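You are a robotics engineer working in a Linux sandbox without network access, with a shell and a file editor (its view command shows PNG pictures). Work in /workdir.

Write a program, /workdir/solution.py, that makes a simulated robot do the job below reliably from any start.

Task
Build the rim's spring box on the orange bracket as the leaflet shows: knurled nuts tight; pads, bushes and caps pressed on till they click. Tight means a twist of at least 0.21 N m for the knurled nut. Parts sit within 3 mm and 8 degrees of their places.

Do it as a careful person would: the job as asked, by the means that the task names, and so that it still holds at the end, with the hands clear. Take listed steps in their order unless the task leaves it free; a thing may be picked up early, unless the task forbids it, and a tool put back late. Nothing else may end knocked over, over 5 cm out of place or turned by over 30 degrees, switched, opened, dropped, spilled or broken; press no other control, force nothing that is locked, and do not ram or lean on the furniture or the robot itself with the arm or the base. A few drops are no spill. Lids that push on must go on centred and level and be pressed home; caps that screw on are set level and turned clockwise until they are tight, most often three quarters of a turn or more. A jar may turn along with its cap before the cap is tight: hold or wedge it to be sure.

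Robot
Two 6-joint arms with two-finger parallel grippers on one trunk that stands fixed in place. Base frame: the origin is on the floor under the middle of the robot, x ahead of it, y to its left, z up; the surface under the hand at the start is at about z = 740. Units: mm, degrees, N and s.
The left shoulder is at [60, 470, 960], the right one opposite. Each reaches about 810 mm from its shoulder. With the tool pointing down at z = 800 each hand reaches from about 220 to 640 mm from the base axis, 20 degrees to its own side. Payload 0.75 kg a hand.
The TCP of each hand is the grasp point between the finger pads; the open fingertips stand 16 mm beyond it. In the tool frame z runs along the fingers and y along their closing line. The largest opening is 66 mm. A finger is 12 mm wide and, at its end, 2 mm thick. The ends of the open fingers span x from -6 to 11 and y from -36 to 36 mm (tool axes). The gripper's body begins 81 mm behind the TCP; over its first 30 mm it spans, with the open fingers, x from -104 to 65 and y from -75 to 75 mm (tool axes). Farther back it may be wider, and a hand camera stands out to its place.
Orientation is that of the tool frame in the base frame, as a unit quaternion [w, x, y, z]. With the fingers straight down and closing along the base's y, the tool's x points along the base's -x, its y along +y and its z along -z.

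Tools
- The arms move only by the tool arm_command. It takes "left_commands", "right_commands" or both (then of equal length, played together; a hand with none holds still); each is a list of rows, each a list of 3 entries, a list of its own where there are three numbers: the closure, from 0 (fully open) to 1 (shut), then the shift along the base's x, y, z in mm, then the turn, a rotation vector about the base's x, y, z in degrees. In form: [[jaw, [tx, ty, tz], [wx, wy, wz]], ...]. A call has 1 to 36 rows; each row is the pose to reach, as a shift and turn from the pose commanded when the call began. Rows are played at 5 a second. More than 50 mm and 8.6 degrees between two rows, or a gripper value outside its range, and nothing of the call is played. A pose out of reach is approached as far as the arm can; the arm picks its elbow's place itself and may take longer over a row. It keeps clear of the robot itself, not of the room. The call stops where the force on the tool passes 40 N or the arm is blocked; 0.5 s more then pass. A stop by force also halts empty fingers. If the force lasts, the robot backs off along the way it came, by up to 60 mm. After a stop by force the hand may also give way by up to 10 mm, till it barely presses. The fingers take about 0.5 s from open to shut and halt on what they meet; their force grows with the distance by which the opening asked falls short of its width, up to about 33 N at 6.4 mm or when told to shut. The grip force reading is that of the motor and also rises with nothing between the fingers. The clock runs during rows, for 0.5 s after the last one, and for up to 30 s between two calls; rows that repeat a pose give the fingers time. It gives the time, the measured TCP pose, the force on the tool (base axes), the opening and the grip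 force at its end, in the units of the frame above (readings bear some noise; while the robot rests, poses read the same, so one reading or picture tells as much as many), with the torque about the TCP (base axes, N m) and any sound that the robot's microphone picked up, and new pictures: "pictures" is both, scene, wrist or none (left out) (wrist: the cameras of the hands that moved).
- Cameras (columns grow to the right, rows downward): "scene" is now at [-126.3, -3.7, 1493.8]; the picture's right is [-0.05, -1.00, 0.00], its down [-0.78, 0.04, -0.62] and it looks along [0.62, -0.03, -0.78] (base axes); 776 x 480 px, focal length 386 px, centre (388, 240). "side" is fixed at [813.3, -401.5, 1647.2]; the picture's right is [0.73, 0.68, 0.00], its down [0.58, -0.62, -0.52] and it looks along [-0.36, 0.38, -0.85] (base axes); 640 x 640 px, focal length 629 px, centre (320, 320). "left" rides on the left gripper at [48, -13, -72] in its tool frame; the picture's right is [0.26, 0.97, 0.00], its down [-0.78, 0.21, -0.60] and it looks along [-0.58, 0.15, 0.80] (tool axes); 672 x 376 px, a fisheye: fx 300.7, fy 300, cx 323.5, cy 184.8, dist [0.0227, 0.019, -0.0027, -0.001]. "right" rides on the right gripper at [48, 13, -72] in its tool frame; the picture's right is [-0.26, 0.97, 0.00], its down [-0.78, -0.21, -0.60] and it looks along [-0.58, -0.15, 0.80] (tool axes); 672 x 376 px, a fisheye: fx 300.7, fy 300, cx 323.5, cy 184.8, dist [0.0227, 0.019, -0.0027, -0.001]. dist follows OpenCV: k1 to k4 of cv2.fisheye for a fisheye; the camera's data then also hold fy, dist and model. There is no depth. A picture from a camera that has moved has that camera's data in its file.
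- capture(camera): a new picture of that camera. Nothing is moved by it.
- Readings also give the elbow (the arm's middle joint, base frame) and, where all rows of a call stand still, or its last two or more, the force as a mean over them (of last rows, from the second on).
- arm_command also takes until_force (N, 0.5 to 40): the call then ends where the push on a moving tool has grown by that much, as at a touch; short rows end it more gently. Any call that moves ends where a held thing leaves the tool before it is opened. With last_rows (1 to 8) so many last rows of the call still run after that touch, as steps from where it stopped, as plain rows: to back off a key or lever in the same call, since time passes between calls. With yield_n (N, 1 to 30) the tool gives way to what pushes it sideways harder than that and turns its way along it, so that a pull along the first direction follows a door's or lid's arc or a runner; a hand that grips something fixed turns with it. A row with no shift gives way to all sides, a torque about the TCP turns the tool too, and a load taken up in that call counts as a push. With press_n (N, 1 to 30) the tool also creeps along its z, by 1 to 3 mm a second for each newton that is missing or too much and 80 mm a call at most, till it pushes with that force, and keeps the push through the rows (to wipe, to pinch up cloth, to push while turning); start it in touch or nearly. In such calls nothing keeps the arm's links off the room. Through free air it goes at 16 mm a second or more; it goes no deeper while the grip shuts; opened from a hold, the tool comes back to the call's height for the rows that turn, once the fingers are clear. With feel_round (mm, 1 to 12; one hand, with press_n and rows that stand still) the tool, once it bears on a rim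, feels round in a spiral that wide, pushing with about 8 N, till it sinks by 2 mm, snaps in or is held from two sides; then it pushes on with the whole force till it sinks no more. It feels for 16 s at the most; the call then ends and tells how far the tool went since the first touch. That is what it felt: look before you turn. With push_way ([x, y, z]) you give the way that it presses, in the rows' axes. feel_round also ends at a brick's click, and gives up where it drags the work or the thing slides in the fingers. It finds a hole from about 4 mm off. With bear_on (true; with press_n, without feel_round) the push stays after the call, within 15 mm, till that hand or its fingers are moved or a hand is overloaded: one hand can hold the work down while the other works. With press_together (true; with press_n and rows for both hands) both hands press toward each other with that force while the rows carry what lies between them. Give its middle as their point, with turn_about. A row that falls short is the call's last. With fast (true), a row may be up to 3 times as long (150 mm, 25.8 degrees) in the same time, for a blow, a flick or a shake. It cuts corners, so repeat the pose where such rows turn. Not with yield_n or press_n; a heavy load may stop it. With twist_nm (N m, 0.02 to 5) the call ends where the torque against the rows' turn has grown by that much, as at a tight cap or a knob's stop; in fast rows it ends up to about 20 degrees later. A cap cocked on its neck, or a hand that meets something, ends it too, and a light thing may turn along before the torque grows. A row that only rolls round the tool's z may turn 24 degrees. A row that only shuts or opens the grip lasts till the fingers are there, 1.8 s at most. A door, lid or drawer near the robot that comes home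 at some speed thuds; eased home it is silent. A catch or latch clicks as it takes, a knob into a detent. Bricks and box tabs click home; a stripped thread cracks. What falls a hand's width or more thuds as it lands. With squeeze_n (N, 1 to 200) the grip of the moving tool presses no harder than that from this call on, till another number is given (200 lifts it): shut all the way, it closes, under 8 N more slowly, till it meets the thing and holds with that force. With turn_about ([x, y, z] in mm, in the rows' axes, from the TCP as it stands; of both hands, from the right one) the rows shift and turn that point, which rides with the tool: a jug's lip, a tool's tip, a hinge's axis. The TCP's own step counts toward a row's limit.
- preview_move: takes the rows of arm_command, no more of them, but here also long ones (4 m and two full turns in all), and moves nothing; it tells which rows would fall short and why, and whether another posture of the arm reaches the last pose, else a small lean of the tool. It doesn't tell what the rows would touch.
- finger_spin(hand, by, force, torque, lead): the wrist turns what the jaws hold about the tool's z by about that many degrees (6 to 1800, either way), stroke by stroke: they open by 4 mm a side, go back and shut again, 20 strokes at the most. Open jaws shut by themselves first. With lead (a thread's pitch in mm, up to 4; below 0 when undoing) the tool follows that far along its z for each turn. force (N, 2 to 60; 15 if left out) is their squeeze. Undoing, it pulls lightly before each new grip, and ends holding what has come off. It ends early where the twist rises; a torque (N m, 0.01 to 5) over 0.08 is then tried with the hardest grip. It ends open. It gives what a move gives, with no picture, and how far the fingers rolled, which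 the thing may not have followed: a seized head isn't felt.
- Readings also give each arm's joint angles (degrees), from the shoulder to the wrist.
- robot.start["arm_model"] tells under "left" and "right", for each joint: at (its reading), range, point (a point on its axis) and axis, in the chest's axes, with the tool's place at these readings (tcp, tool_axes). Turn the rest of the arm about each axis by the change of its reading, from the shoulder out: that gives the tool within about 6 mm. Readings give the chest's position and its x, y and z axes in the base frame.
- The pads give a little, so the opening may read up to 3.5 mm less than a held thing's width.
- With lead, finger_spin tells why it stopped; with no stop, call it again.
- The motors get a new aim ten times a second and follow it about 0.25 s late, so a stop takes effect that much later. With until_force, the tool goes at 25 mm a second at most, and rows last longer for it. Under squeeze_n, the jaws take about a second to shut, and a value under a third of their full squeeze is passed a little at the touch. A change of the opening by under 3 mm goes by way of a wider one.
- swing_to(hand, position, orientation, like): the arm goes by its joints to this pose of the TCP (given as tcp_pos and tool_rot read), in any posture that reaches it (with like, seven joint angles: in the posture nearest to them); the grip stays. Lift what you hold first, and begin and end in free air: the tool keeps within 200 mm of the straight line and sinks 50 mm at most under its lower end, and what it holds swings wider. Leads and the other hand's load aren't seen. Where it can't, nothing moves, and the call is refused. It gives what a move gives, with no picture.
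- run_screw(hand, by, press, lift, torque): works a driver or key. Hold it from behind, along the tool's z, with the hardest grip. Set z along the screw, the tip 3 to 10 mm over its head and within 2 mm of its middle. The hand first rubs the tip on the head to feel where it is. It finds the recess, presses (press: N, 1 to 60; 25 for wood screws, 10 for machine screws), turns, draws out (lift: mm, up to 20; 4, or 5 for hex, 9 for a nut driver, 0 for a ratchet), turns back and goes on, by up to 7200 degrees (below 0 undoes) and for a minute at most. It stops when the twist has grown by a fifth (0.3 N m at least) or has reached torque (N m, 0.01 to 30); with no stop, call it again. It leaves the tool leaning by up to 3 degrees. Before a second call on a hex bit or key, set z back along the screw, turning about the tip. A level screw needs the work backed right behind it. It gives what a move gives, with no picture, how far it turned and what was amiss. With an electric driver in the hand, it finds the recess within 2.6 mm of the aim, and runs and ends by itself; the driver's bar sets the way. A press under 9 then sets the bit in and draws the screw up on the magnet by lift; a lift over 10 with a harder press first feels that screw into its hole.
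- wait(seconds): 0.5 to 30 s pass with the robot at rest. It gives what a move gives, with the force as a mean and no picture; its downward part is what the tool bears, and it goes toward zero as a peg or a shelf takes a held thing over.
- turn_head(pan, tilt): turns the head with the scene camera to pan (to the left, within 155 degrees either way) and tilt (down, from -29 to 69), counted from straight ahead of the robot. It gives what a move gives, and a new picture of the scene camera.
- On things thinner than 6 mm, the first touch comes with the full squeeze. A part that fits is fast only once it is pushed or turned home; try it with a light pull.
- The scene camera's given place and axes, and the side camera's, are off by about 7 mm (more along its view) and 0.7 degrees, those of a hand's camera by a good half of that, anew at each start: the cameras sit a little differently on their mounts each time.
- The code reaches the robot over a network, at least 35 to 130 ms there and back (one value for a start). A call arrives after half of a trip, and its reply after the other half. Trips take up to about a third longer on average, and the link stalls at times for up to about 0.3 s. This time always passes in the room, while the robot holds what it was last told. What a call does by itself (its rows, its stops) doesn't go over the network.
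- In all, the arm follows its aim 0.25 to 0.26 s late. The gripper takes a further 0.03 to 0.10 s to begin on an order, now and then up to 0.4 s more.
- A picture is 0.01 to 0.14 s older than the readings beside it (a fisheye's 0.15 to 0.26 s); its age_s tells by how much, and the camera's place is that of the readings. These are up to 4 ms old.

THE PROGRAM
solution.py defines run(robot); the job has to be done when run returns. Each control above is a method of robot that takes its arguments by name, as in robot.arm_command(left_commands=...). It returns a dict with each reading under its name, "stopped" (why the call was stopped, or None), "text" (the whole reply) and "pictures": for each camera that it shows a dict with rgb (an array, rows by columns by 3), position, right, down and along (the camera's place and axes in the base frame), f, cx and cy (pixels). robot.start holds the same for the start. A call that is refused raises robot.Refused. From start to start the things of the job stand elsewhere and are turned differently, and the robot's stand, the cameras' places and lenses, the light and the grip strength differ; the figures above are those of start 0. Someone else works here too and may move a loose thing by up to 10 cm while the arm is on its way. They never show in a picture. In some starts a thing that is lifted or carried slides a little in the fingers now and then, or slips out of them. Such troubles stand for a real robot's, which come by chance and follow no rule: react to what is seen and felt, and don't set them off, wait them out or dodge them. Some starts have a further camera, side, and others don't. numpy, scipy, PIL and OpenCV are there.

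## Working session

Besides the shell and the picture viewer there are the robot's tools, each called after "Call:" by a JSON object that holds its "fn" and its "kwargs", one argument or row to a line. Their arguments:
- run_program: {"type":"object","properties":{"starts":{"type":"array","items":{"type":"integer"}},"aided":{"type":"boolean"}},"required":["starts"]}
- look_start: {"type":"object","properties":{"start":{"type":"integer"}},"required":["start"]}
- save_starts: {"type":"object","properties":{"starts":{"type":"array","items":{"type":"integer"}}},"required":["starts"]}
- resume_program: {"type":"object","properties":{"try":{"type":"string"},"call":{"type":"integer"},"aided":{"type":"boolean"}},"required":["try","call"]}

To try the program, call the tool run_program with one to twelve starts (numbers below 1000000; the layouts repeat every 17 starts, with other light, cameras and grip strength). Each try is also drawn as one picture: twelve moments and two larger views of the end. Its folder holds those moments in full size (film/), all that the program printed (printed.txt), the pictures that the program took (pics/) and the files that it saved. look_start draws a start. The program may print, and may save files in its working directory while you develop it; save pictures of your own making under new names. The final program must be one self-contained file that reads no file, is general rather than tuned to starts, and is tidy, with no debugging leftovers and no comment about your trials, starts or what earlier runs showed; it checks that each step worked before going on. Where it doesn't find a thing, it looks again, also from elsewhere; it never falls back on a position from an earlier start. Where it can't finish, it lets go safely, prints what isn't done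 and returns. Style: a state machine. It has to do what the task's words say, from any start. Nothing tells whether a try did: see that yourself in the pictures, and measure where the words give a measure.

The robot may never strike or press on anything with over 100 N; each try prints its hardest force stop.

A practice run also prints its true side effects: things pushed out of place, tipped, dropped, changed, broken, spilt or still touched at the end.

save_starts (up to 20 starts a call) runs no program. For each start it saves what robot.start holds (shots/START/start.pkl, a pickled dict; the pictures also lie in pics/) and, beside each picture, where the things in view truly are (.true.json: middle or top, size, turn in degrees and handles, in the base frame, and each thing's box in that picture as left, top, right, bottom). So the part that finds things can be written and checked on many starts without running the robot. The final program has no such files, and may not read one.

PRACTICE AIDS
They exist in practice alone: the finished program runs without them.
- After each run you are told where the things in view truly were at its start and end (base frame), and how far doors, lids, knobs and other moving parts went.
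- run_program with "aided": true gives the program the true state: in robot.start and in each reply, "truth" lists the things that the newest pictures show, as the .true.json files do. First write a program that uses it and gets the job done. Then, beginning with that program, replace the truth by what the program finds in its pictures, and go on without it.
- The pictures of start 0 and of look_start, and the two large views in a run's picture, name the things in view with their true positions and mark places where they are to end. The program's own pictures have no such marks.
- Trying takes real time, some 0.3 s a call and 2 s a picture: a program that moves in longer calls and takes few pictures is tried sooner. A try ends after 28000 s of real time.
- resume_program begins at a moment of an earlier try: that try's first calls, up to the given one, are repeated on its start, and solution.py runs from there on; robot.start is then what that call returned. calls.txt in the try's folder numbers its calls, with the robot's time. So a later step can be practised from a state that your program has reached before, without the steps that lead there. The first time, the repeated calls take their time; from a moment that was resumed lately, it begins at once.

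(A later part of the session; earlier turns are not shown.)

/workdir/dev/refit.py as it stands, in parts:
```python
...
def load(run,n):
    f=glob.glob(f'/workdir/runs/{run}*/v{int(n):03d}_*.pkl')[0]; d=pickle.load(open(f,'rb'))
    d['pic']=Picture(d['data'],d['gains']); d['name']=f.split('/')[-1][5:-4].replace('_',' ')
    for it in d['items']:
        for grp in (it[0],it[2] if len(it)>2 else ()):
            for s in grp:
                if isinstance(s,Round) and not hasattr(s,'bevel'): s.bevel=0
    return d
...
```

Call:
{"fn": "run_program", "kwargs": {
  "starts": [212,213,214,215,216,217,218,219,220,221,222,223]
}}

```text
start 212: the program ran to its end; ended at 1743 s after 1014 calls; force stops 0; side effects: none; picture: runs/051_start212/film.png
truly, at the start (base frame, mm): rim bracket middle [533.0, 28.0, 794.0], turned -81.0 degrees; rocker plate middle [666.0, 206.0, 754.0], turned -83.0 degrees; hinge pin middle [690.0, -240.0, 770.0], turned 9.0 degrees; spring cup middle [516.0, 289.0, 757.0], turned -107.0 degrees; coil spring middle [578.0, -148.0, 774.0], turned -90.0 degrees; spring keeper middle [577.0, -248.0, 758.0], turned -90.0 degrees; keeper washer middle [525.0, -148.0, 761.0], turned -90.0 degrees; spring cup middle [501.0, 242.0, 757.0], turned -107.0 degrees; coil spring middle [578.0, -198.0, 774.0], turned -20.0 degrees; spring keeper middle [577.0, -298.0, 758.0], turned -90.0 degrees; keeper washer middle [525.0, -198.0, 761.0], turned -90.0 degrees; pin cap middle [671.0, -121.0, 770.0], turned 9.0 degrees; bump pad middle [480.0, 352.0, 760.0], turned -107.0 degrees; mounting bush middle [452.0, 256.0, 759.0], turned -107.0 degrees; knurled nut middle [524.0, -248.0, 758.0], turned -90.0 degrees; thread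 cap middle [473.0, -198.0, 759.0], turned -90.0 degrees
truly, at the end (base frame, mm): rim bracket middle [306.0, -14.0, 794.0], turned -95.0 degrees; rocker plate middle [310.0, -14.0, 775.0], turned -96.0 degrees; hinge pin middle [255.0, -8.0, 771.0], turned -5.0 degrees; spring cup middle [325.0, -44.0, 770.0], turned -131.0 degrees; coil spring middle [330.0, 11.0, 790.0], turned -84.0 degrees; spring keeper middle [330.0, 12.0, 814.0], turned -77.0 degrees; keeper washer middle [330.0, 12.0, 822.0], turned -137.0 degrees; spring cup middle [331.0, 12.0, 770.0], turned -42.0 degrees; coil spring middle [324.0, -44.0, 790.0], turned 5.0 degrees; spring keeper middle [324.0, -45.0, 814.0], turned -56.0 degrees; keeper washer middle [325.0, -44.0, 822.0], turned -135.0 degrees; pin cap middle [261.0, 56.0, 771.0], turned -5.0 degrees; bump pad middle [361.0, -49.0, 753.0], turned 91.0 degrees; mounting bush middle [344.0, -92.0, 748.0], turned -129.0 degrees; knurled nut middle [330.0, 12.0, 829.0], turned -121.0 degrees; thread cap middle [330.0, 12.0, 846.0], turned -65.0 degrees
Setback in FETCH: the cup is not where it was

start 213: the program ran to its end; ended at 2089 s after 1209 calls; force stops 0; side effects: none; picture: runs/051_start213/film.png
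truly, at the start (base frame, mm): rim bracket middle [550.0, 27.0, 794.0], turned -92.0 degrees; rocker plate middle [668.0, 248.0, 754.0], turned -99.0 degrees; hinge pin middle [667.0, -246.0, 770.0], turned -10.0 degrees; spring cup middle [485.0, 297.0, 757.0], turned -91.0 degrees; coil spring middle [574.0, -157.0, 774.0], turned -93.0 degrees; spring keeper middle [568.0, -257.0, 758.0], turned -93.0 degrees; keeper washer middle [521.0, -154.0, 761.0], turned -93.0 degrees; spring cup middle [484.0, 247.0, 757.0], turned -91.0 degrees; coil spring middle [571.0, -207.0, 774.0], turned -23.0 degrees; spring keeper middle [565.0, -307.0, 758.0], turned -93.0 degrees; keeper washer middle [518.0, -204.0, 761.0], turned -93.0 degrees; pin cap middle [689.0, -128.0, 770.0], turned -10.0 degrees; bump pad middle [434.0, 348.0, 760.0], turned -91.0 degrees; mounting bush middle [432.0, 248.0, 759.0], turned -91.0 degrees; knurled nut middle [515.0, -254.0, 758.0], turned -93.0 degrees; thread cap middle [466.0, -201.0, 759.0], turned -93.0 degrees
truly, at the end (base frame, mm): rim bracket middle [319.0, -33.0, 794.0], turned -91.0 degrees; rocker plate middle [324.0, -32.0, 775.0], turned -92.0 degrees; hinge pin middle [269.0, -31.0, 771.0], turned -1.0 degrees; spring cup middle [340.0, -61.0, 770.0], turned -52.0 degrees; coil spring middle [341.0, -5.0, 790.0], turned -73.0 degrees; spring keeper middle [341.0, -5.0, 814.0], turned -63.0 degrees; keeper washer middle [342.0, -5.0, 822.0], turned -117.0 degrees; spring cup middle [341.0, -5.0, 770.0], turned -13.0 degrees; coil spring middle [340.0, -61.0, 790.0], turned 3.0 degrees; spring keeper middle [340.0, -61.0, 814.0], turned -57.0 degrees; keeper washer middle [341.0, -61.0, 822.0], turned -124.0 degrees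; pin cap middle [270.0, 34.0, 771.0], turned -1.0 degrees; bump pad middle [376.0, -64.0, 753.0], turned 108.0 degrees; mounting bush middle [363.0, -108.0, 748.0], turned -109.0 degrees; knurled nut middle [341.0, -5.0, 829.0], turned -105.0 degrees; thread cap middle [341.0, -5.0, 846.0], turned -75.0 degrees
Setback in FETCH: the pad is not where it was
Setback in CHECK: the cup is not on its seat
Setback in REGRASP: the cup is not where it was
Setback in REGRASP: the cup is not where it was
Setback in REGRASP: the cup is not where it was

start 214: the program ran to its end; ended at 1641 s after 1001 calls; force stops 0; side effects: none; picture: runs/051_start214/film.png
truly, at the start (base frame, mm): rim bracket middle [619.0, 29.0, 794.0], turned -89.0 degrees; rocker plate middle [651.0, 238.0, 754.0], turned -99.0 degrees; hinge pin middle [628.0, -278.0, 770.0], turned 14.0 degrees; spring cup middle [483.0, 246.0, 757.0], turned -95.0 degrees; coil spring middle [482.0, -114.0, 774.0], turned -80.0 degrees; spring keeper middle [499.0, -212.0, 758.0], turned -80.0 degrees; keeper washer middle [430.0, -123.0, 761.0], turned -80.0 degrees; spring cup middle [479.0, 197.0, 757.0], turned -95.0 degrees; coil spring middle [490.0, -163.0, 774.0], turned -10.0 degrees; spring keeper middle [507.0, -262.0, 758.0], turned -80.0 degrees; keeper washer middle [438.0, -172.0, 761.0], turned -80.0 degrees; pin cap middle [600.0, -162.0, 770.0], turned 14.0 degrees; bump pad middle [435.0, 300.0, 760.0], turned -95.0 degrees; mounting bush middle [427.0, 201.0, 759.0], turned -95.0 degrees; knurled nut middle [447.0, -221.0, 758.0], turned -80.0 degrees; thread cap middle [387.0, -181.0, 759.0], turned -80.0 degrees
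truly, at the end (base frame, mm): rim bracket middle [296.0, -27.0, 794.0], turned -88.0 degrees; rocker plate middle [301.0, -27.0, 775.0], turned -88.0 degrees; hinge pin middle [247.0, -27.0, 771.0], turned 2.0 degrees; spring cup middle [319.0, -55.0, 770.0], turned -117.0 degrees; coil spring middle [316.0, 1.0, 790.0], turned -73.0 degrees; spring keeper middle [317.0, 1.0, 814.0], turned -59.0 degrees; keeper washer middle [317.0, 2.0, 822.0], turned -120.0 degrees; spring cup middle [317.0, 1.0, 770.0], turned -12.0 degrees; coil spring middle [318.0, -55.0, 790.0], turned 11.0 degrees; spring keeper middle [319.0, -54.0, 814.0], turned -49.0 degrees; keeper washer middle [319.0, -54.0, 822.0], turned -128.0 degrees; pin cap middle [245.0, 38.0, 771.0], turned 2.0 degrees; bump pad middle [355.0, -55.0, 753.0], turned 103.0 degrees; mounting bush middle [344.0, -100.0, 748.0], turned -119.0 degrees; knurled nut middle [317.0, 1.0, 829.0], turned -115.0 degrees; thread cap middle [317.0, 1.0, 846.0], turned -59.0 degrees

start 215: the program ran to its end; ended at 1330 s after 832 calls; force stops 0; side effects: none; picture: runs/051_start215/film.png
truly, at the start (base frame, mm): rim bracket middle [541.0, 26.0, 794.0], turned -115.0 degrees; rocker plate middle [669.0, 241.0, 754.0], turned -101.0 degrees; hinge pin middle [677.0, -263.0, 770.0], turned -4.0 degrees; spring cup middle [443.0, 305.0, 757.0], turned -80.0 degrees; coil spring middle [493.0, -183.0, 774.0], turned -57.0 degrees; spring keeper middle [548.0, -266.0, 758.0], turned -57.0 degrees; keeper washer middle [449.0, -212.0, 761.0], turned -57.0 degrees; spring cup middle [452.0, 256.0, 757.0], turned -80.0 degrees; coil spring middle [521.0, -224.0, 774.0], turned 13.0 degrees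; spring keeper middle [575.0, -308.0, 758.0], turned -57.0 degrees; keeper washer middle [476.0, -253.0, 761.0], turned -57.0 degrees; pin cap middle [686.0, -143.0, 770.0], turned -4.0 degrees; bump pad middle [383.0, 345.0, 760.0], turned -80.0 degrees; mounting bush middle [401.0, 247.0, 759.0], turned -80.0 degrees; knurled nut middle [504.0, -295.0, 758.0], turned -57.0 degrees; thread cap middle [433.0, -282.0, 759.0], turned -57.0 degrees
truly, at the end (base frame, mm): rim bracket middle [334.0, -16.0, 794.0], turned -89.0 degrees; rocker plate middle [339.0, -16.0, 775.0], turned -89.0 degrees; hinge pin middle [283.0, -15.0, 771.0], turned 1.0 degrees; spring cup middle [356.0, -44.0, 770.0], turned -94.0 degrees; coil spring middle [355.0, 12.0, 791.0], turned 7.0 degrees; spring keeper middle [355.0, 12.0, 815.0], turned -23.0 degrees; keeper washer middle [355.0, 12.0, 822.0], turned 55.0 degrees; spring cup middle [355.0, 12.0, 770.0], turned -11.0 degrees; coil spring middle [356.0, -44.0, 791.0], turned 40.0 degrees; spring keeper middle [356.0, -44.0, 815.0], turned -19.0 degrees; keeper washer middle [356.0, -44.0, 822.0], turned 75.0 degrees; pin cap middle [283.0, 50.0, 771.0], turned 1.0 degrees; bump pad middle [392.0, -45.0, 753.0], turned 169.0 degrees; mounting bush middle [380.0, -89.0, 748.0], turned -91.0 degrees; knurled nut middle [537.0, -241.0, 758.0], turned -2.0 degrees; thread cap middle [435.0, -280.0, 759.0], turned -57.0 degrees
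Setback in FIT: the left arm does not reach
Setback in FIT: the right arm was stopped in row 11 (right hand): the held thing left the tool; the commanded pose is now the measured one
Setback in FETCH: the right hand has come down on something
Setback in FETCH: the right hand has come down on something
Setback in FETCH: the right hand has come down on something
Setback in FETCH: the right hand has come down on something
Setback in FETCH: the right hand has come down on something
Setback in FETCH: the right hand has come down on something
Setback in FETCH: the right hand has come down on something
Setback in FETCH: the right hand has come down on something
Setback in FETCH: the right hand has come down on something
Not done, since the right hand has come down on something: nut, nut, thread cap, thread cap

start 216: the program ran to its end; ended at 1891 s after 1113 calls; force stops 0; side effects: none; picture: runs/051_start216/film.png
truly, at the start (base frame, mm): rim bracket middle [533.0, 8.0, 794.0], turned -94.0 degrees; rocker plate middle [649.0, 204.0, 754.0], turned -98.0 degrees; hinge pin middle [696.0, -285.0, 770.0], turned -3.0 degrees; spring cup middle [510.0, 272.0, 757.0], turned -92.0 degrees; coil spring middle [514.0, -142.0, 774.0], turned -85.0 degrees; spring keeper middle [524.0, -242.0, 758.0], turned -85.0 degrees; keeper washer middle [461.0, -147.0, 761.0], turned -85.0 degrees; spring cup middle [508.0, 222.0, 757.0], turned -92.0 degrees; coil spring middle [519.0, -192.0, 774.0], turned -15.0 degrees; spring keeper middle [528.0, -291.0, 758.0], turned -85.0 degrees; keeper washer middle [466.0, -197.0, 761.0], turned -85.0 degrees; pin cap middle [702.0, -165.0, 770.0], turned -3.0 degrees; bump pad middle [459.0, 324.0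, 760.0], turned -92.0 degrees; mounting bush middle [456.0, 224.0, 759.0], turned -92.0 degrees; knurled nut middle [471.0, -247.0, 758.0], turned -85.0 degrees; thread cap middle [414.0, -202.0, 759.0], turned -85.0 degrees
truly, at the end (base frame, mm): rim bracket middle [295.0, -39.0, 794.0], turned -98.0 degrees; rocker plate middle [299.0, -40.0, 775.0], turned -99.0 degrees; hinge pin middle [245.0, -30.0, 771.0], turned -8.0 degrees; spring cup middle [312.0, -70.0, 770.0], turned -132.0 degrees; coil spring middle [320.0, -14.0, 790.0], turned -72.0 degrees; spring keeper middle [321.0, -13.0, 814.0], turned -53.0 degrees; keeper washer middle [321.0, -14.0, 822.0], turned -123.0 degrees; spring cup middle [321.0, -14.0, 770.0], turned -20.0 degrees; coil spring middle [312.0, -70.0, 790.0], turned 0.0 degrees; spring keeper middle [312.0, -70.0, 814.0], turned -61.0 degrees; keeper washer middle [312.0, -69.0, 822.0], turned -135.0 degrees; pin cap middle [254.0, 34.0, 771.0], turned 172.0 degrees; bump pad middle [348.0, -77.0, 753.0], turned 103.0 degrees; mounting bush middle [329.0, -118.0, 748.0], turned -117.0 degrees; knurled nut middle [321.0, -14.0, 829.0], turned -108.0 degrees; thread cap middle [321.0, -14.0, 846.0], turned -66.0 degrees
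Perhaps not done: a spring is not seen to be home
Perhaps not done: a keeper is not seen to be home

start 217: the program ran to its end; ended at 1804 s after 1023 calls; force stops 0; side effects: none; picture: runs/051_start217/film.png
truly, at the start (base frame, mm): rim bracket middle [585.0, 18.0, 794.0], turned -76.0 degrees; rocker plate middle [679.0, 230.0, 754.0], turned -88.0 degrees; hinge pin middle [704.0, -291.0, 770.0], turned -4.0 degrees; spring cup middle [521.0, 340.0, 757.0], turned -69.0 degrees; coil spring middle [587.0, -183.0, 774.0], turned -94.0 degrees; spring keeper middle [580.0, -283.0, 758.0], turned -94.0 degrees; keeper washer middle [534.0, -179.0, 761.0], turned -94.0 degrees; spring cup middle [539.0, 293.0, 757.0], turned -69.0 degrees; coil spring middle [583.0, -233.0, 774.0], turned -24.0 degrees; spring keeper middle [576.0, -333.0, 758.0], turned -94.0 degrees; keeper washer middle [531.0, -229.0, 761.0], turned -94.0 degrees; pin cap middle [712.0, -171.0, 770.0], turned -4.0 degrees; bump pad middle [455.0, 368.0, 760.0], turned -69.0 degrees; mounting bush middle [490.0, 275.0, 759.0], turned -69.0 degrees; knurled nut middle [527.0, -279.0, 758.0], turned -94.0 degrees; thread cap middle [479.0, -225.0, 759.0], turned -94.0 degrees
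truly, at the end (base frame, mm): rim bracket middle [314.0, -17.0, 794.0], turned -96.0 degrees; rocker plate middle [319.0, -18.0, 775.0], turned -96.0 degrees; hinge pin middle [264.0, -10.0, 771.0], turned -6.0 degrees; spring cup middle [332.0, -47.0, 770.0], turned -108.0 degrees; coil spring middle [338.0, 8.0, 790.0], turned -85.0 degrees; spring keeper middle [338.0, 9.0, 814.0], turned -64.0 degrees; keeper washer middle [339.0, 9.0, 822.0], turned -124.0 degrees; spring cup middle [338.0, 8.0, 770.0], turned -18.0 degrees; coil spring middle [332.0, -47.0, 790.0], turned 5.0 degrees; spring keeper middle [333.0, -47.0, 814.0], turned -61.0 degrees; keeper washer middle [333.0, -47.0, 822.0], turned -128.0 degrees; pin cap middle [271.0, 54.0, 771.0], turned -6.0 degrees; bump pad middle [368.0, -53.0, 753.0], turned 120.0 degrees; mounting bush middle [351.0, -95.0, 748.0], turned -107.0 degrees; knurled nut middle [338.0, 9.0, 829.0], turned -109.0 degrees; thread cap middle [338.0, 9.0, 846.0], turned -66.0 degrees

start 218: the program ran to its end; ended at 1640 s after 1000 calls; force stops 0; side effects: none; picture: runs/051_start218/film.png
truly, at the start (base frame, mm): rim bracket middle [566.0, 16.0, 794.0], turned -78.0 degrees; rocker plate middle [663.0, 244.0, 754.0], turned -107.0 degrees; hinge pin middle [677.0, -278.0, 770.0], turned 9.0 degrees; spring cup middle [500.0, 311.0, 757.0], turned -91.0 degrees; coil spring middle [504.0, -176.0, 774.0], turned -90.0 degrees; spring keeper middle [505.0, -276.0, 758.0], turned -90.0 degrees; keeper washer middle [451.0, -176.0, 761.0], turned -90.0 degrees; spring cup middle [499.0, 261.0, 757.0], turned -91.0 degrees; coil spring middle [504.0, -226.0, 774.0], turned -20.0 degrees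; spring keeper middle [505.0, -326.0, 758.0], turned -90.0 degrees; keeper washer middle [451.0, -226.0, 761.0], turned -90.0 degrees; pin cap middle [659.0, -160.0, 770.0], turned 9.0 degrees; bump pad middle [449.0, 362.0, 760.0], turned -91.0 degrees; mounting bush middle [447.0, 262.0, 759.0], turned -91.0 degrees; knurled nut middle [452.0, -276.0, 758.0], turned -90.0 degrees; thread cap middle [399.0, -226.0, 759.0], turned -90.0 degrees
truly, at the end (base frame, mm): rim bracket middle [292.0, -33.0, 794.0], turned -96.0 degrees; rocker plate middle [297.0, -33.0, 775.0], turned -97.0 degrees; hinge pin middle [242.0, -26.0, 771.0], turned -6.0 degrees; spring cup middle [310.0, -64.0, 770.0], turned -117.0 degrees; coil spring middle [318.0, -8.0, 790.0], turned -77.0 degrees; spring keeper middle [317.0, -8.0, 814.0], turned -54.0 degrees; keeper washer middle [317.0, -7.0, 822.0], turned -130.0 degrees; spring cup middle [316.0, -8.0, 770.0], turned -18.0 degrees; coil spring middle [310.0, -64.0, 790.0], turned 3.0 degrees; spring keeper middle [310.0, -64.0, 814.0], turned -58.0 degrees; keeper washer middle [311.0, -63.0, 822.0], turned -136.0 degrees; pin cap middle [250.0, 39.0, 771.0], turned -6.0 degrees; bump pad middle [346.0, -70.0, 753.0], turned 102.0 degrees; mounting bush middle [329.0, -112.0, 748.0], turned -121.0 degrees; knurled nut middle [317.0, -8.0, 829.0], turned -110.0 degrees; thread cap middle [317.0, -8.0, 846.0], turned -71.0 degrees
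Setback in CHECK: the spring is not on its seat

start 219: the program ran to its end; ended at 1614 s after 981 calls; force stops 0; side effects: none; picture: runs/051_start219/film.png
truly, at the start (base frame, mm): rim bracket middle [576.0, 31.0, 794.0], turned -82.0 degrees; rocker plate middle [670.0, 260.0, 754.0], turned -81.0 degrees; hinge pin middle [674.0, -270.0, 770.0], turned 16.0 degrees; spring cup middle [472.0, 282.0, 757.0], turned -117.0 degrees; coil spring middle [495.0, -143.0, 774.0], turned -90.0 degrees; spring keeper middle [495.0, -243.0, 758.0], turned -90.0 degrees; keeper washer middle [442.0, -143.0, 761.0], turned -90.0 degrees; spring cup middle [449.0, 238.0, 757.0], turned -117.0 degrees; coil spring middle [495.0, -193.0, 774.0], turned -20.0 degrees; spring keeper middle [496.0, -293.0, 758.0], turned -90.0 degrees; keeper washer middle [442.0, -193.0, 761.0], turned -90.0 degrees; pin cap middle [641.0, -155.0, 770.0], turned 16.0 degrees; bump pad middle [449.0, 351.0, 760.0], turned -117.0 degrees; mounting bush middle [403.0, 262.0, 759.0], turned -117.0 degrees; knurled nut middle [442.0, -243.0, 758.0], turned -90.0 degrees; thread cap middle [390.0, -194.0, 759.0], turned -90.0 degrees
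truly, at the end (base frame, mm): rim bracket middle [307.0, -18.0, 794.0], turned -95.0 degrees; rocker plate middle [311.0, -17.0, 775.0], turned -96.0 degrees; hinge pin middle [256.0, -11.0, 771.0], turned -5.0 degrees; spring cup middle [325.0, -47.0, 770.0], turned -145.0 degrees; coil spring middle [331.0, 8.0, 790.0], turned -81.0 degrees; spring keeper middle [332.0, 8.0, 814.0], turned -83.0 degrees; keeper washer middle [331.0, 8.0, 822.0], turned -128.0 degrees; spring cup middle [331.0, 8.0, 770.0], turned -20.0 degrees; coil spring middle [325.0, -48.0, 790.0], turned -2.0 degrees; spring keeper middle [326.0, -47.0, 814.0], turned -62.0 degrees; keeper washer middle [326.0, -47.0, 822.0], turned -135.0 degrees; pin cap middle [262.0, 53.0, 771.0], turned 175.0 degrees; bump pad middle [362.0, -53.0, 753.0], turned 78.0 degrees; mounting bush middle [345.0, -96.0, 748.0], turned -151.0 degrees; knurled nut middle [331.0, 8.0, 829.0], turned -119.0 degrees; thread cap middle [331.0, 8.0, 846.0], turned -71.0 degrees
Setback in FETCH: the bush is not where it was

start 220: the program ran to its end; ended at 713 s after 422 calls; force stops 0; side effects: none; picture: runs/051_start220/film.png
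truly, at the start (base frame, mm): rim bracket middle [531.0, 18.0, 794.0], turned -89.0 degrees; rocker plate middle [664.0, 234.0, 754.0], turned -123.0 degrees; hinge pin middle [601.0, -301.0, 770.0], turned 6.0 degrees; spring cup middle [496.0, 279.0, 757.0], turned -74.0 degrees; coil spring middle [520.0, -194.0, 774.0], turned -100.0 degrees; spring keeper middle [501.0, -293.0, 758.0], turned -100.0 degrees; keeper washer middle [467.0, -185.0, 761.0], turned -100.0 degrees; spring cup middle [509.0, 231.0, 757.0], turned -74.0 degrees; coil spring middle [511.0, -244.0, 774.0], turned -30.0 degrees; spring keeper middle [492.0, -342.0, 758.0], turned -100.0 degrees; keeper washer middle [458.0, -234.0, 761.0], turned -100.0 degrees; pin cap middle [588.0, -182.0, 770.0], turned 6.0 degrees; bump pad middle [432.0, 313.0, 760.0], turned -74.0 degrees; mounting bush middle [459.0, 217.0, 759.0], turned -74.0 degrees; knurled nut middle [449.0, -283.0, 758.0], turned -100.0 degrees; thread cap middle [407.0, -225.0, 759.0], turned -100.0 degrees
truly, at the end (base frame, mm): rim bracket middle [348.0, 98.0, 794.0], turned -119.0 degrees; rocker plate middle [352.0, 95.0, 775.0], turned -119.0 degrees; hinge pin middle [264.0, 56.0, 781.0], turned -97.0 degrees; spring cup middle [499.0, 282.0, 757.0], turned -72.0 degrees; coil spring middle [520.0, -194.0, 774.0], turned -100.0 degrees; spring keeper middle [501.0, -293.0, 758.0], turned -100.0 degrees; keeper washer middle [467.0, -185.0, 761.0], turned -100.0 degrees; spring cup middle [514.0, 235.0, 757.0], turned -72.0 degrees; coil spring middle [511.0, -244.0, 774.0], turned -30.0 degrees; spring keeper middle [492.0, -342.0, 758.0], turned -100.0 degrees; keeper washer middle [458.0, -234.0, 761.0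], turned -100.0 degrees; pin cap middle [588.0, -182.0, 770.0], turned -1.0 degrees; bump pad middle [384.0, 44.0, 753.0], turned 104.0 degrees; mounting bush middle [351.0, 12.0, 748.0], turned -120.0 degrees; knurled nut middle [449.0, -283.0, 758.0], turned -100.0 degrees; thread cap middle [407.0, -225.0, 759.0], turned -100.0 degrees
Setback in FIX: the pin sticks in its hole
Setback in SECURE: the right arm was stopped in row 20 (right hand): the arm was blocked (arm near the robot's body); the commanded pose is now the measured one
Setback in SECURE: the right arm does not reach
Setback in SECURE: the right arm does not reach
Setback in SECURE: the right arm does not reach
Setback in SECURE: the right arm does not reach
Setback in SECURE: the right arm does not reach
Setback in SECURE: the right arm does not reach
Setback in SECURE: the right arm does not reach
Setback in SECURE: the right arm does not reach
Not done, since the right arm does not reach: pin, pin cap, cup, cup, spring, spring, keeper, keeper, washer, washer, nut, nut, thread cap, thread cap

start 221: the program ran to its end; ended at 1684 s after 1015 calls; force stops 0; side effects: none; picture: runs/051_start221/film.png
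truly, at the start (base frame, mm): rim bracket middle [587.0, 13.0, 794.0], turned -82.0 degrees; rocker plate middle [647.0, 245.0, 754.0], turned -95.0 degrees; hinge pin middle [671.0, -267.0, 770.0], turned 0.0 degrees; spring cup middle [471.0, 290.0, 757.0], turned -117.0 degrees; coil spring middle [574.0, -196.0, 774.0], turned -99.0 degrees; spring keeper middle [559.0, -295.0, 758.0], turned -99.0 degrees; keeper washer middle [521.0, -188.0, 761.0], turned -99.0 degrees; spring cup middle [448.0, 245.0, 757.0], turned -117.0 degrees; coil spring middle [566.0, -245.0, 774.0], turned -29.0 degrees; spring keeper middle [551.0, -344.0, 758.0], turned -99.0 degrees; keeper washer middle [514.0, -238.0, 761.0], turned -99.0 degrees; pin cap middle [670.0, -147.0, 770.0], turned 0.0 degrees; bump pad middle [447.0, 358.0, 760.0], turned -117.0 degrees; mounting bush middle [402.0, 269.0, 759.0], turned -117.0 degrees; knurled nut middle [507.0, -287.0, 758.0], turned -99.0 degrees; thread cap middle [463.0, -230.0, 759.0], turned -99.0 degrees
truly, at the end (base frame, mm): rim bracket middle [314.0, -25.0, 794.0], turned -97.0 degrees; rocker plate middle [318.0, -24.0, 775.0], turned -98.0 degrees; hinge pin middle [264.0, -16.0, 771.0], turned -7.0 degrees; spring cup middle [332.0, -55.0, 770.0], turned -148.0 degrees; coil spring middle [340.0, 0.0, 790.0], turned -84.0 degrees; spring keeper middle [340.0, 0.0, 814.0], turned -71.0 degrees; keeper washer middle [340.0, 0.0, 822.0], turned -131.0 degrees; spring cup middle [340.0, 0.0, 770.0], turned -22.0 degrees; coil spring middle [332.0, -54.0, 790.0], turned -8.0 degrees; spring keeper middle [332.0, -55.0, 814.0], turned -69.0 degrees; keeper washer middle [332.0, -55.0, 822.0], turned -135.0 degrees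; pin cap middle [273.0, 48.0, 771.0], turned -7.0 degrees; bump pad middle [368.0, -62.0, 753.0], turned 77.0 degrees; mounting bush middle [349.0, -104.0, 748.0], turned -129.0 degrees; knurled nut middle [340.0, 0.0, 829.0], turned -126.0 degrees; thread cap middle [340.0, 0.0, 846.0], turned -76.0 degrees

start 222: the program ran to its end; ended at 2109 s after 1217 calls; force stops 0; side effects: none; picture: runs/051_start222/film.png
truly, at the start (base frame, mm): rim bracket middle [576.0, 32.0, 794.0], turned -97.0 degrees; rocker plate middle [664.0, 211.0, 754.0], turned -83.0 degrees; hinge pin middle [658.0, -282.0, 770.0], turned -22.0 degrees; spring cup middle [486.0, 287.0, 757.0], turned -106.0 degrees; coil spring middle [545.0, -131.0, 774.0], turned -93.0 degrees; spring keeper middle [540.0, -231.0, 758.0], turned -93.0 degrees; keeper washer middle [492.0, -128.0, 761.0], turned -93.0 degrees; spring cup middle [472.0, 239.0, 757.0], turned -106.0 degrees; coil spring middle [542.0, -181.0, 774.0], turned -23.0 degrees; spring keeper middle [537.0, -281.0, 758.0], turned -93.0 degrees; keeper washer middle [489.0, -178.0, 761.0], turned -93.0 degrees; pin cap middle [703.0, -171.0, 770.0], turned -22.0 degrees; bump pad middle [450.0, 349.0, 760.0], turned -106.0 degrees; mounting bush middle [422.0, 253.0, 759.0], turned -106.0 degrees; knurled nut middle [487.0, -228.0, 758.0], turned -93.0 degrees; thread cap middle [437.0, -176.0, 759.0], turned -93.0 degrees
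truly, at the end (base frame, mm): rim bracket middle [295.0, -37.0, 794.0], turned -97.0 degrees; rocker plate middle [301.0, -38.0, 775.0], turned -98.0 degrees; hinge pin middle [246.0, -29.0, 771.0], turned -7.0 degrees; spring cup middle [313.0, -66.0, 770.0], turned -131.0 degrees; coil spring middle [320.0, -12.0, 790.0], turned -73.0 degrees; spring keeper middle [321.0, -12.0, 814.0], turned -76.0 degrees; keeper washer middle [292.0, -51.0, 771.0], turned 62.0 degrees; spring cup middle [320.0, -12.0, 770.0], turned -13.0 degrees; coil spring middle [313.0, -66.0, 790.0], turned 3.0 degrees; spring keeper middle [313.0, -67.0, 814.0], turned -58.0 degrees; keeper washer middle [314.0, -67.0, 822.0], turned -128.0 degrees; pin cap middle [254.0, 36.0, 771.0], turned -7.0 degrees; bump pad middle [349.0, -73.0, 753.0], turned 85.0 degrees; mounting bush middle [331.0, -115.0, 748.0], turned -133.0 degrees; knurled nut middle [320.0, -11.0, 827.0], turned 126.0 degrees; thread cap middle [320.0, -11.0, 846.0], turned -75.0 degrees
Setback in FETCH: the pin cap was missed
Setback in FIT: the washer has left the fingers
Setback in CHECK: the washer is not on its seat
Setback in CHECK: the washer is not on its seat
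Setback in CHECK: the washer is not on its seat
Setback in CHECK: the washer is not on its seat
Setback in CHECK: the washer is not on its seat
Setback in CHECK: the washer is not on its seat
Perhaps not done: a washer is not seen to be home

start 223: the program ran to its end; ended at 1681 s after 984 calls; force stops 0; side effects: none; picture: runs/051_start223/film.png
truly, at the start (base frame, mm): rim bracket middle [532.0, -4.0, 794.0], turned -78.0 degrees; rocker plate middle [666.0, 257.0, 754.0], turned -58.0 degrees; hinge pin middle [696.0, -197.0, 770.0], turned 12.0 degrees; spring cup middle [492.0, 307.0, 757.0], turned -86.0 degrees; coil spring middle [511.0, -158.0, 774.0], turned -89.0 degrees; spring keeper middle [514.0, -258.0, 758.0], turned -89.0 degrees; keeper washer middle [458.0, -159.0, 761.0], turned -89.0 degrees; spring cup middle [495.0, 257.0, 757.0], turned -86.0 degrees; coil spring middle [513.0, -208.0, 774.0], turned -19.0 degrees; spring keeper middle [515.0, -308.0, 758.0], turned -89.0 degrees; keeper washer middle [460.0, -209.0, 761.0], turned -89.0 degrees; pin cap middle [671.0, -79.0, 770.0], turned 12.0 degrees; bump pad middle [437.0, 353.0, 760.0], turned -86.0 degrees; mounting bush middle [443.0, 254.0, 759.0], turned -86.0 degrees; knurled nut middle [461.0, -259.0, 758.0], turned -89.0 degrees; thread cap middle [408.0, -211.0, 759.0], turned -89.0 degrees
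truly, at the end (base frame, mm): rim bracket middle [310.0, -5.0, 794.0], turned -90.0 degrees; rocker plate middle [315.0, -6.0, 775.0], turned -90.0 degrees; hinge pin middle [259.0, -4.0, 771.0], turned 0.0 degrees; spring cup middle [331.0, -33.0, 770.0], turned -108.0 degrees; coil spring middle [331.0, 22.0, 790.0], turned -77.0 degrees; spring keeper middle [332.0, 22.0, 814.0], turned -63.0 degrees; keeper washer middle [332.0, 23.0, 822.0], turned -125.0 degrees; spring cup middle [331.0, 22.0, 770.0], turned -16.0 degrees; coil spring middle [331.0, -32.0, 790.0], turned 6.0 degrees; spring keeper middle [331.0, -33.0, 814.0], turned -50.0 degrees; keeper washer middle [331.0, -33.0, 822.0], turned -122.0 degrees; pin cap middle [259.0, 61.0, 771.0], turned 0.0 degrees; bump pad middle [368.0, -35.0, 753.0], turned 118.0 degrees; mounting bush middle [354.0, -79.0, 748.0], turned -101.0 degrees; knurled nut middle [332.0, 23.0, 829.0], turned -116.0 degrees; thread cap middle [332.0, 23.0, 846.0], turned -66.0 degrees
Setback in BRING: the right arm does not reach
```

```bash
cd /workdir; ls runs/051_start215 runs/051_start215/film; ls runs/051_start215/pics | wc -l; ls runs/051_start215/pics | tail -5; head -c 1500 runs/051_start215/calls.txt; echo; tail -c 1500 runs/051_start215/calls.txt; cat runs/051_start215/pics/$(ls runs/051_start215/pics | grep json | tail -1); cat dev/viz.py mont.py
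```

```text
runs/051_start215:
calls.txt
film
film.png
pics
printed.txt
solution.py

runs/051_start215/film:
00_0s.png
01_63s.png
02_129s.png
03_291s.png
04_509s.png
05_698s.png
06_955s.png
07_1105s.png
08_1191s.png
09_1247s.png
10_1275s.png
11_1330s.png
504
878_right.png
880_right.json
880_right.png
882_right.json
882_right.png
1 3.8 s arm_command
2 7.4 s arm_command
3 7.4 s capture
4 7.6 s capture
5 8.7 s turn_head
6 8.8 s capture
7 15.1 s arm_command
8 15.1 s capture
9 17.7 s arm_command
10 17.8 s capture
11 20.7 s arm_command
12 21.8 s arm_command
13 24.4 s arm_command
14 25.5 s arm_command
15 27.9 s arm_command
16 29.0 s arm_command
17 30.2 s arm_command
18 31.5 s arm_command
19 31.6 s capture
20 33.6 s arm_command
21 33.6 s capture
22 35.6 s arm_command
23 35.7 s capture
24 37.7 s arm_command
25 37.8 s capture
26 39.8 s arm_command
27 39.8 s capture
28 41.9 s arm_command
29 41.9 s capture
30 43.7 s arm_command
31 43.8 s capture
32 45.6 s arm_command
33 45.6 s capture
34 47.3 s arm_command
35 47.3 s capture
36 49.1 s arm_command
37 49.2 s capture
38 51.0 s arm_command
39 51.0 s capture
40 52.9 s arm_command
41 52.9 s capture
42 54.8 s arm_command
43 54.8 s capture
44 56.7 s arm_command
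45 56.7 s capture
46 58.6 s arm_command
47 58.6 s capture
48 60.0 s arm_command
49 60.1 s capture
50 61.3 s arm_command
51 62.6 s arm_command
52 64.6 s arm_command
53 69.2 s arm_command
54 70.2 s turn_head
55 70.3 s capture
56 75.0 s arm_command
57 75.0 s capture
58 78.5 s arm_command
59 78.5 s capture
60 80.6 s arm_command
61 80.6 s capture
62 82.7 s arm_command
63 83.8 s arm_command
64 85.6 s arm_command
65 85.6 s capture
66 88.1 s arm_command
67 92.7 s arm_command
68 95.0 s arm_command
69 95.1 s capture
70 98.0 s arm_command
71 99.1 s arm_command
72 99.2 s capture
73 101.4 s arm_command
74 102.5 s arm_command
7
 turn_head
770 1219.4 s capture
771 1225.0 s arm_command
772 1225.0 s capture
773 1228.8 s arm_command
774 1228.9 s capture
775 1231.9 s arm_command
776 1232.0 s capture
777 1233.8 s arm_command
778 1233.8 s capture
779 1236.1 s arm_command
780 1237.2 s arm_command
781 1238.4 s arm_command
782 1239.7 s arm_command
783 1241.9 s arm_command
784 1246.2 s arm_command
785 1247.3 s turn_head
786 1247.4 s capture
787 1253.0 s arm_command
788 1253.0 s capture
789 1256.7 s arm_command
790 1256.7 s capture
791 1259.8 s arm_command
792 1259.8 s capture
793 1261.7 s arm_command
794 1261.7 s capture
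795 1264.0 s arm_command
796 1265.1 s arm_command
797 1266.3 s arm_command
798 1267.5 s arm_command
799 1269.6 s arm_command
800 1274.1 s arm_command
801 1275.1 s turn_head
802 1275.2 s capture
803 1280.8 s arm_command
804 1280.8 s capture
805 1284.6 s arm_command
806 1284.6 s capture
807 1287.7 s arm_command
808 1287.7 s capture
809 1289.7 s arm_command
810 1289.8 s capture
811 1292.0 s arm_command
812 1293.2 s arm_command
813 1294.3 s arm_command
814 1295.7 s arm_command
815 1297.8 s arm_command
816 1302.2 s arm_command
817 1303.2 s turn_head
818 1303.2 s capture
819 1308.6 s arm_command
820 1308.6 s capture
821 1312.3 s arm_command
822 1312.3 s capture
823 1315.4 s arm_command
824 1315.4 s capture
825 1317.2 s arm_command
826 1317.3 s capture
827 1319.3 s arm_command
828 1320.5 s arm_command
829 1321.7 s arm_command
830 1323.5 s arm_command
831 1325.6 s arm_command
832 1330.0 s arm_command
{"position": [487.6, -256.4, 865.2], "right": [-0.1492, 0.9878, 0.0448], "down": [0.7666, 0.0869, 0.6362], "along": [0.6247, 0.1292, -0.7701], "f": 300.7, "cx": 323.5, "cy": 184.8, "fy": 300.0, "dist": [0.0227, 0.019, -0.0027, -0.001], "model": "fisheye", "age_s": 0.242}import sys; sys.path.insert(0,'/workdir/src')
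from b_vision import *
import pickle
from PIL import Image
np.set_printoptions(precision=2,suppress=True,linewidth=200)
def overlay(pic,items,sc=2,match=False):
    im=cv2.resize(pic.data['rgb'],None,fx=sc,fy=sc,interpolation=cv2.INTER_CUBIC)
    for it in items:
        solids,pose=it[:2]; hid=it[2] if len(it)>2 else ()
        e=Edges(pic,solids,pose,hid,1.5)
        if not len(e.points): continue
        px,n=e.in_picture(pic,pose)
        for p,b in zip(px,e.bold):
            q=np.round((p+.5)*sc-.5).astype(int); im[q[1],q[0]:q[0]+1]=(0,255,0) if b else (0,255,255)
            if sc>=2: im[q[1]:q[1]+2,q[0]:q[0]+2]=(0,255,0) if b else (0,255,255)
    return im
def mont(ims,cols,name='/workdir/m.png',flip=True):
    if flip: ims=[i[::-1,::-1] for i in ims]
    h=max(i.shape[0] for i in ims);w=max(i.shape[1] for i in ims)
    W=np.zeros((h*((len(ims)+cols-1)//cols),w*cols,3),np.uint8)
    for k,i in enumerate(ims): W[(k//cols)*h:(k//cols)*h+i.shape[0],(k%cols)*w:(k%cols)*w+i.shape[1]]=i
    Image.fromarray(W).save(name)
def Tq(st,h):
    q=st[h+'_tool_rot']; return frame(st[h+'_tcp_pos'],Rotation.from_quat([q[1],q[2],q[3],q[0]]).as_matrix())
import sys
from PIL import Image
# usage: mont.py out cols scale rot files...
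out,cols,sc,rot=sys.argv[1],int(sys.argv[2]),float(sys.argv[3]),int(sys.argv[4]); fs=sys.argv[5:]
ims=[Image.open(f).convert('RGB').rotate(rot,expand=True) for f in fs]
ims=[i.resize((int(i.width*sc),int(i.height*sc)),Image.LANCZOS) for i in ims]
w=max(i.width for i in ims);h=max(i.height for i in ims)
W=Image.new('RGB',(w*cols,h*((len(ims)+cols-1)//cols)))
for k,i in enumerate(ims): W.paste(i,((k%cols)*w,(k//cols)*h))
W.save(out)
```

View /workdir/runs/051_start220/film.png

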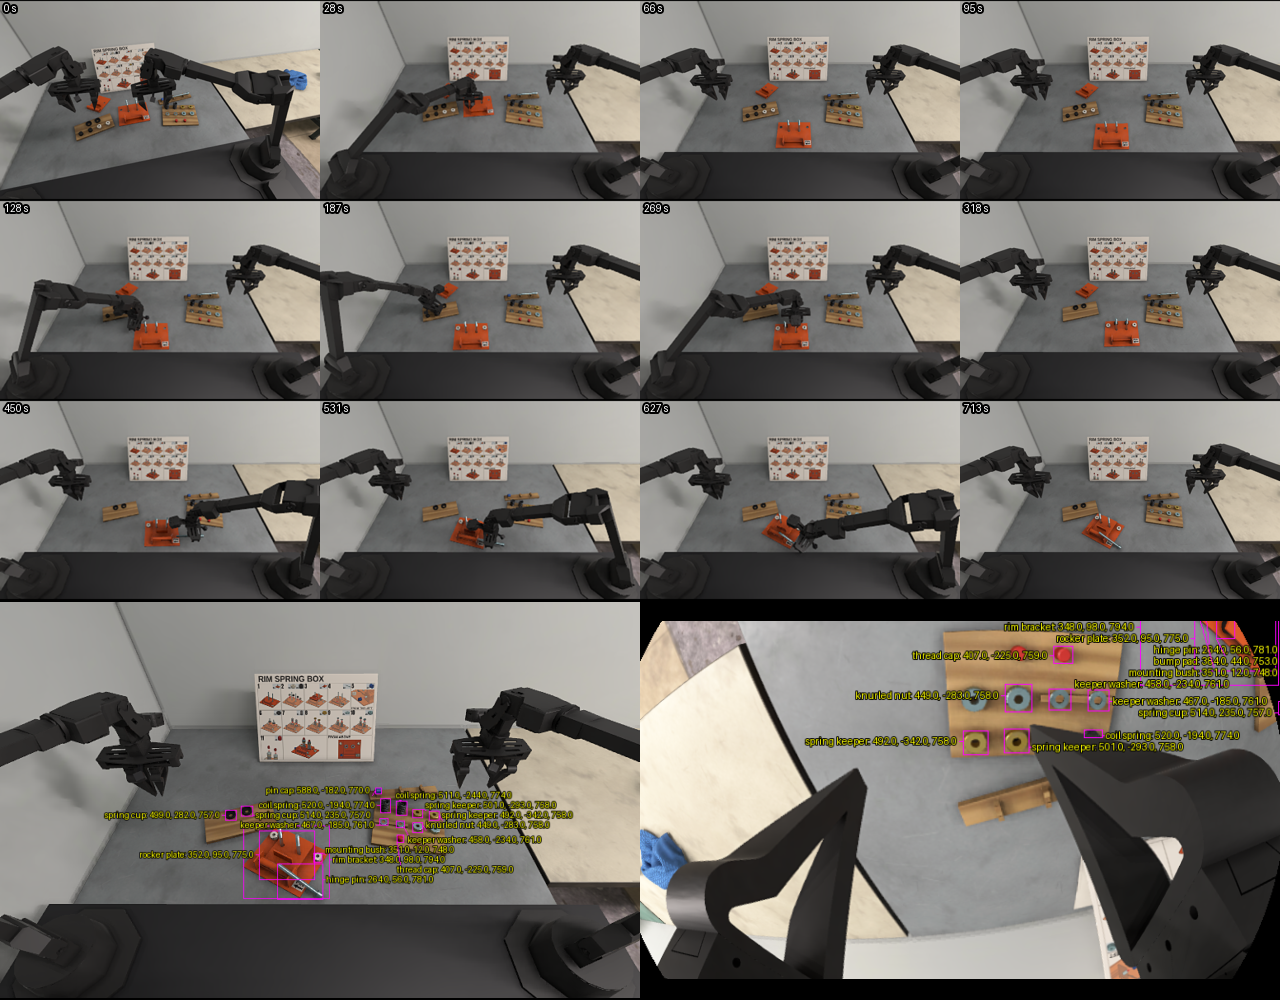

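```bash
cd /workdir && cat > dev/pv.py <<'E'
"""pv.py run cols scale ids... -> m.png (wrist pictures turned upright)"""
import sys,glob,json
from PIL import Image, ImageDraw
run=sorted(glob.glob(f"/workdir/runs/{sys.argv[1]}*"))[0]; cols=int(sys.argv[2]); sc=float(sys.argv[3]); ims=[]; crop=None
for a in sys.argv[4:]:
    if a.startswith('crop='): crop=[int(v) for v in a[5:].split(',')]; continue
    lo,_,hi=a.partition('-')
    for f in sorted(glob.glob(run+'/pics/*.png'),key=lambda f:int(f.split('/')[-1].split('_')[0])):
        n=int(f.split('/')[-1].split('_')[0])
        if int(lo)<=n<=int(hi or lo):
            im=Image.open(f).convert('RGB')
            if 'scene' not in f and 'side' not in f:
                im=im.rotate(180)
                if crop: im=im.crop(crop)
                im=im.resize((int(im.width*sc),int(im.height*sc)),Image.LANCZOS)
            else:
                w=int((crop[2]-crop[0] if crop else 672)*sc); im=im.resize((w,int(w*480/776)),Image.LANCZOS)
            ImageDraw.Draw(im).text((3,3),f.split('/')[-1][:-4],fill=(255,255,0)); ims.append(im)
w=max(i.width for i in ims);h=max(i.height for i in ims)
W=Image.new('RGB',(w*cols,h*((len(ims)+cols-1)//cols)))
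for k,i in enumerate(ims): W.paste(i,((k%cols)*w,(k//cols)*h))
W.save('/workdir/m.png'); print(len(ims),W.size)
E
python3 - <<'E'
import glob,json
for f in sorted(glob.glob('/workdir/runs/051_start220/pics/*.json')):
    n=int(f.split('/')[-1].split('_')[0])
    if n>270: d=json.load(open(f)); print(f.split('/')[-1][:-5],d['position'],end=' | ')
E
grep -n "" runs/051_start220/calls.txt | sed -n '270,380p' | cut -d: -f2 | sed 's/ s arm_command/a/; s/ s capture/C/' | tr '\n' ' '
```

```text
273_left [293.1, 36.5, 958.4] | 274_right [336.9, -270.6, 982.8] | 278_left [292.3, 36.9, 955.8] | 279_right [336.9, -270.6, 982.9] | 283_left [292.1, 36.3, 941.6] | 284_right [336.9, -270.6, 983.0] | 293_left [293.1, 33.7, 909.9] | 297_right [265.0, -199.8, 861.6] | 299_right [549.9, -307.8, 947.7] | 301_right [586.1, -355.2, 895.0] | 303_right [582.8, -353.7, 872.5] | 307_right [584.3, -352.8, 849.2] | 311_right [265.1, -193.0, 872.9] | 313_right [271.0, -187.5, 854.3] | 316_right [274.9, -166.5, 851.1] | 318_right [271.7, -159.0, 850.1] | 320_right [269.0, -144.2, 852.4] | 322_right [256.3, -125.5, 855.2] | 329_right [238.8, -131.4, 872.5] | 331_right [236.4, -121.1, 855.6] | 333_right [231.4, -110.1, 855.9] | 335_right [229.3, -108.6, 855.8] | 341_right [228.5, -114.8, 873.5] | 345_right [229.0, -111.6, 854.4] | 348_right [228.3, -107.6, 854.9] | 354_right [227.4, -111.0, 872.6] | 358_right [228.8, -111.2, 854.1] | 360_right [229.3, -107.2, 855.5] | 363_right [228.5, -107.4, 855.7] | 368_right [232.1, -90.4, 854.6] | 372_right [226.6, -107.7, 867.2] | 376_right [224.4, -99.9, 854.6] | 381_right [223.6, -94.7, 854.6] | 383_right [222.9, -93.9, 854.9] | 385_right [222.8, -94.0, 854.9] | 392_right [237.7, -42.7, 849.9] | 394_right [224.6, -11.7, 867.1] | 396_right [226.7, 10.9, 867.3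] | 398_right [234.6, 27.2, 863.4] | 410_right [232.6, 3.9, 924.6] | 417_right [228.5, 3.4, 922.4] | 424_right [228.4, 3.5, 921.9] | 432_right [227.9, 4.9, 923.2] | 439_right [228.9, 3.6, 921.5] | 447_right [228.8, 4.4, 923.4] | 454_right [229.1, 3.9, 922.4] | 462_right [227.6, 3.0, 922.6] | 270 441.9C 271 444.5a 272 450.0a 273 450.1C 274 453.1a 275 453.3C 276 455.3a 277 457.3a 278 457.5C 279 459.8a 280 459.9C 281 462.2a 282 462.3C 283 465.0a 284 465.1C 285 467.6a 286 468.9a 287 470.1a 288 472.8a 289 476.0a 290 476.1C 291 479.0a 292 479.1C 293 481.7a 294 481.9C 295 483.3a 296 483.4C 297 485.5a 298 486.9a 299 488.2a 300 490.2a 301 491.9a 302 492.0C 303 495.1a 304 496.4a 305 499.0a 306 499.1C 307 501.6a 308 501.7C 309 503.7a 310 505.1a 311 506.3a 312 508.4a 313 510.0a 314 510.2C 315 513.2a 316 514.5a 317 517.1a 318 517.2C 319 519.7a 320 519.8C 321 521.2a 322 522.5a 323 522.6C 324 524.5a 325 526.0a 326 530.9a 327 531.0C 328 532.5a 329 534.5a 330 536.2a 331 536.3C 332 538.9a 333 540.2a 334 542.9a 335 543.0C 336 545.4a 337 546.6a 338 547.9a 339 549.1a 340 549.2C 341 550.7a 342 550.8C 343 552.2a 344 552.3C 345 554.1a 346 555.5a 347 557.6a 348 559.8a 349 562.1a 350 562.2C 351 565.7a 352 565.9C 353 568.5a 354 568.6C 355 571.0a 356 571.1C 357 572.6a 358 574.3a 359 575.5a 360 577.4a 361 582.4a 362 583.6a 363 584.9a 364 586.1a 365 588.4a 366 592.2a 367 592.3C 368 596.9a 369 598.1a 370 599.4a 371 600.6a 372 603.0a 373 607.0a 374 607.2C 375 611.8a 376 613.1a 377 614.3a 378 615.6a 379 617.8a 380 621.9a 
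```

```bash
cd /workdir && python3 dev/pv.py 051_start220 3 1.0 crop=100,0,600,330 297 307-335
```

```text
12 (1500, 1320)
```

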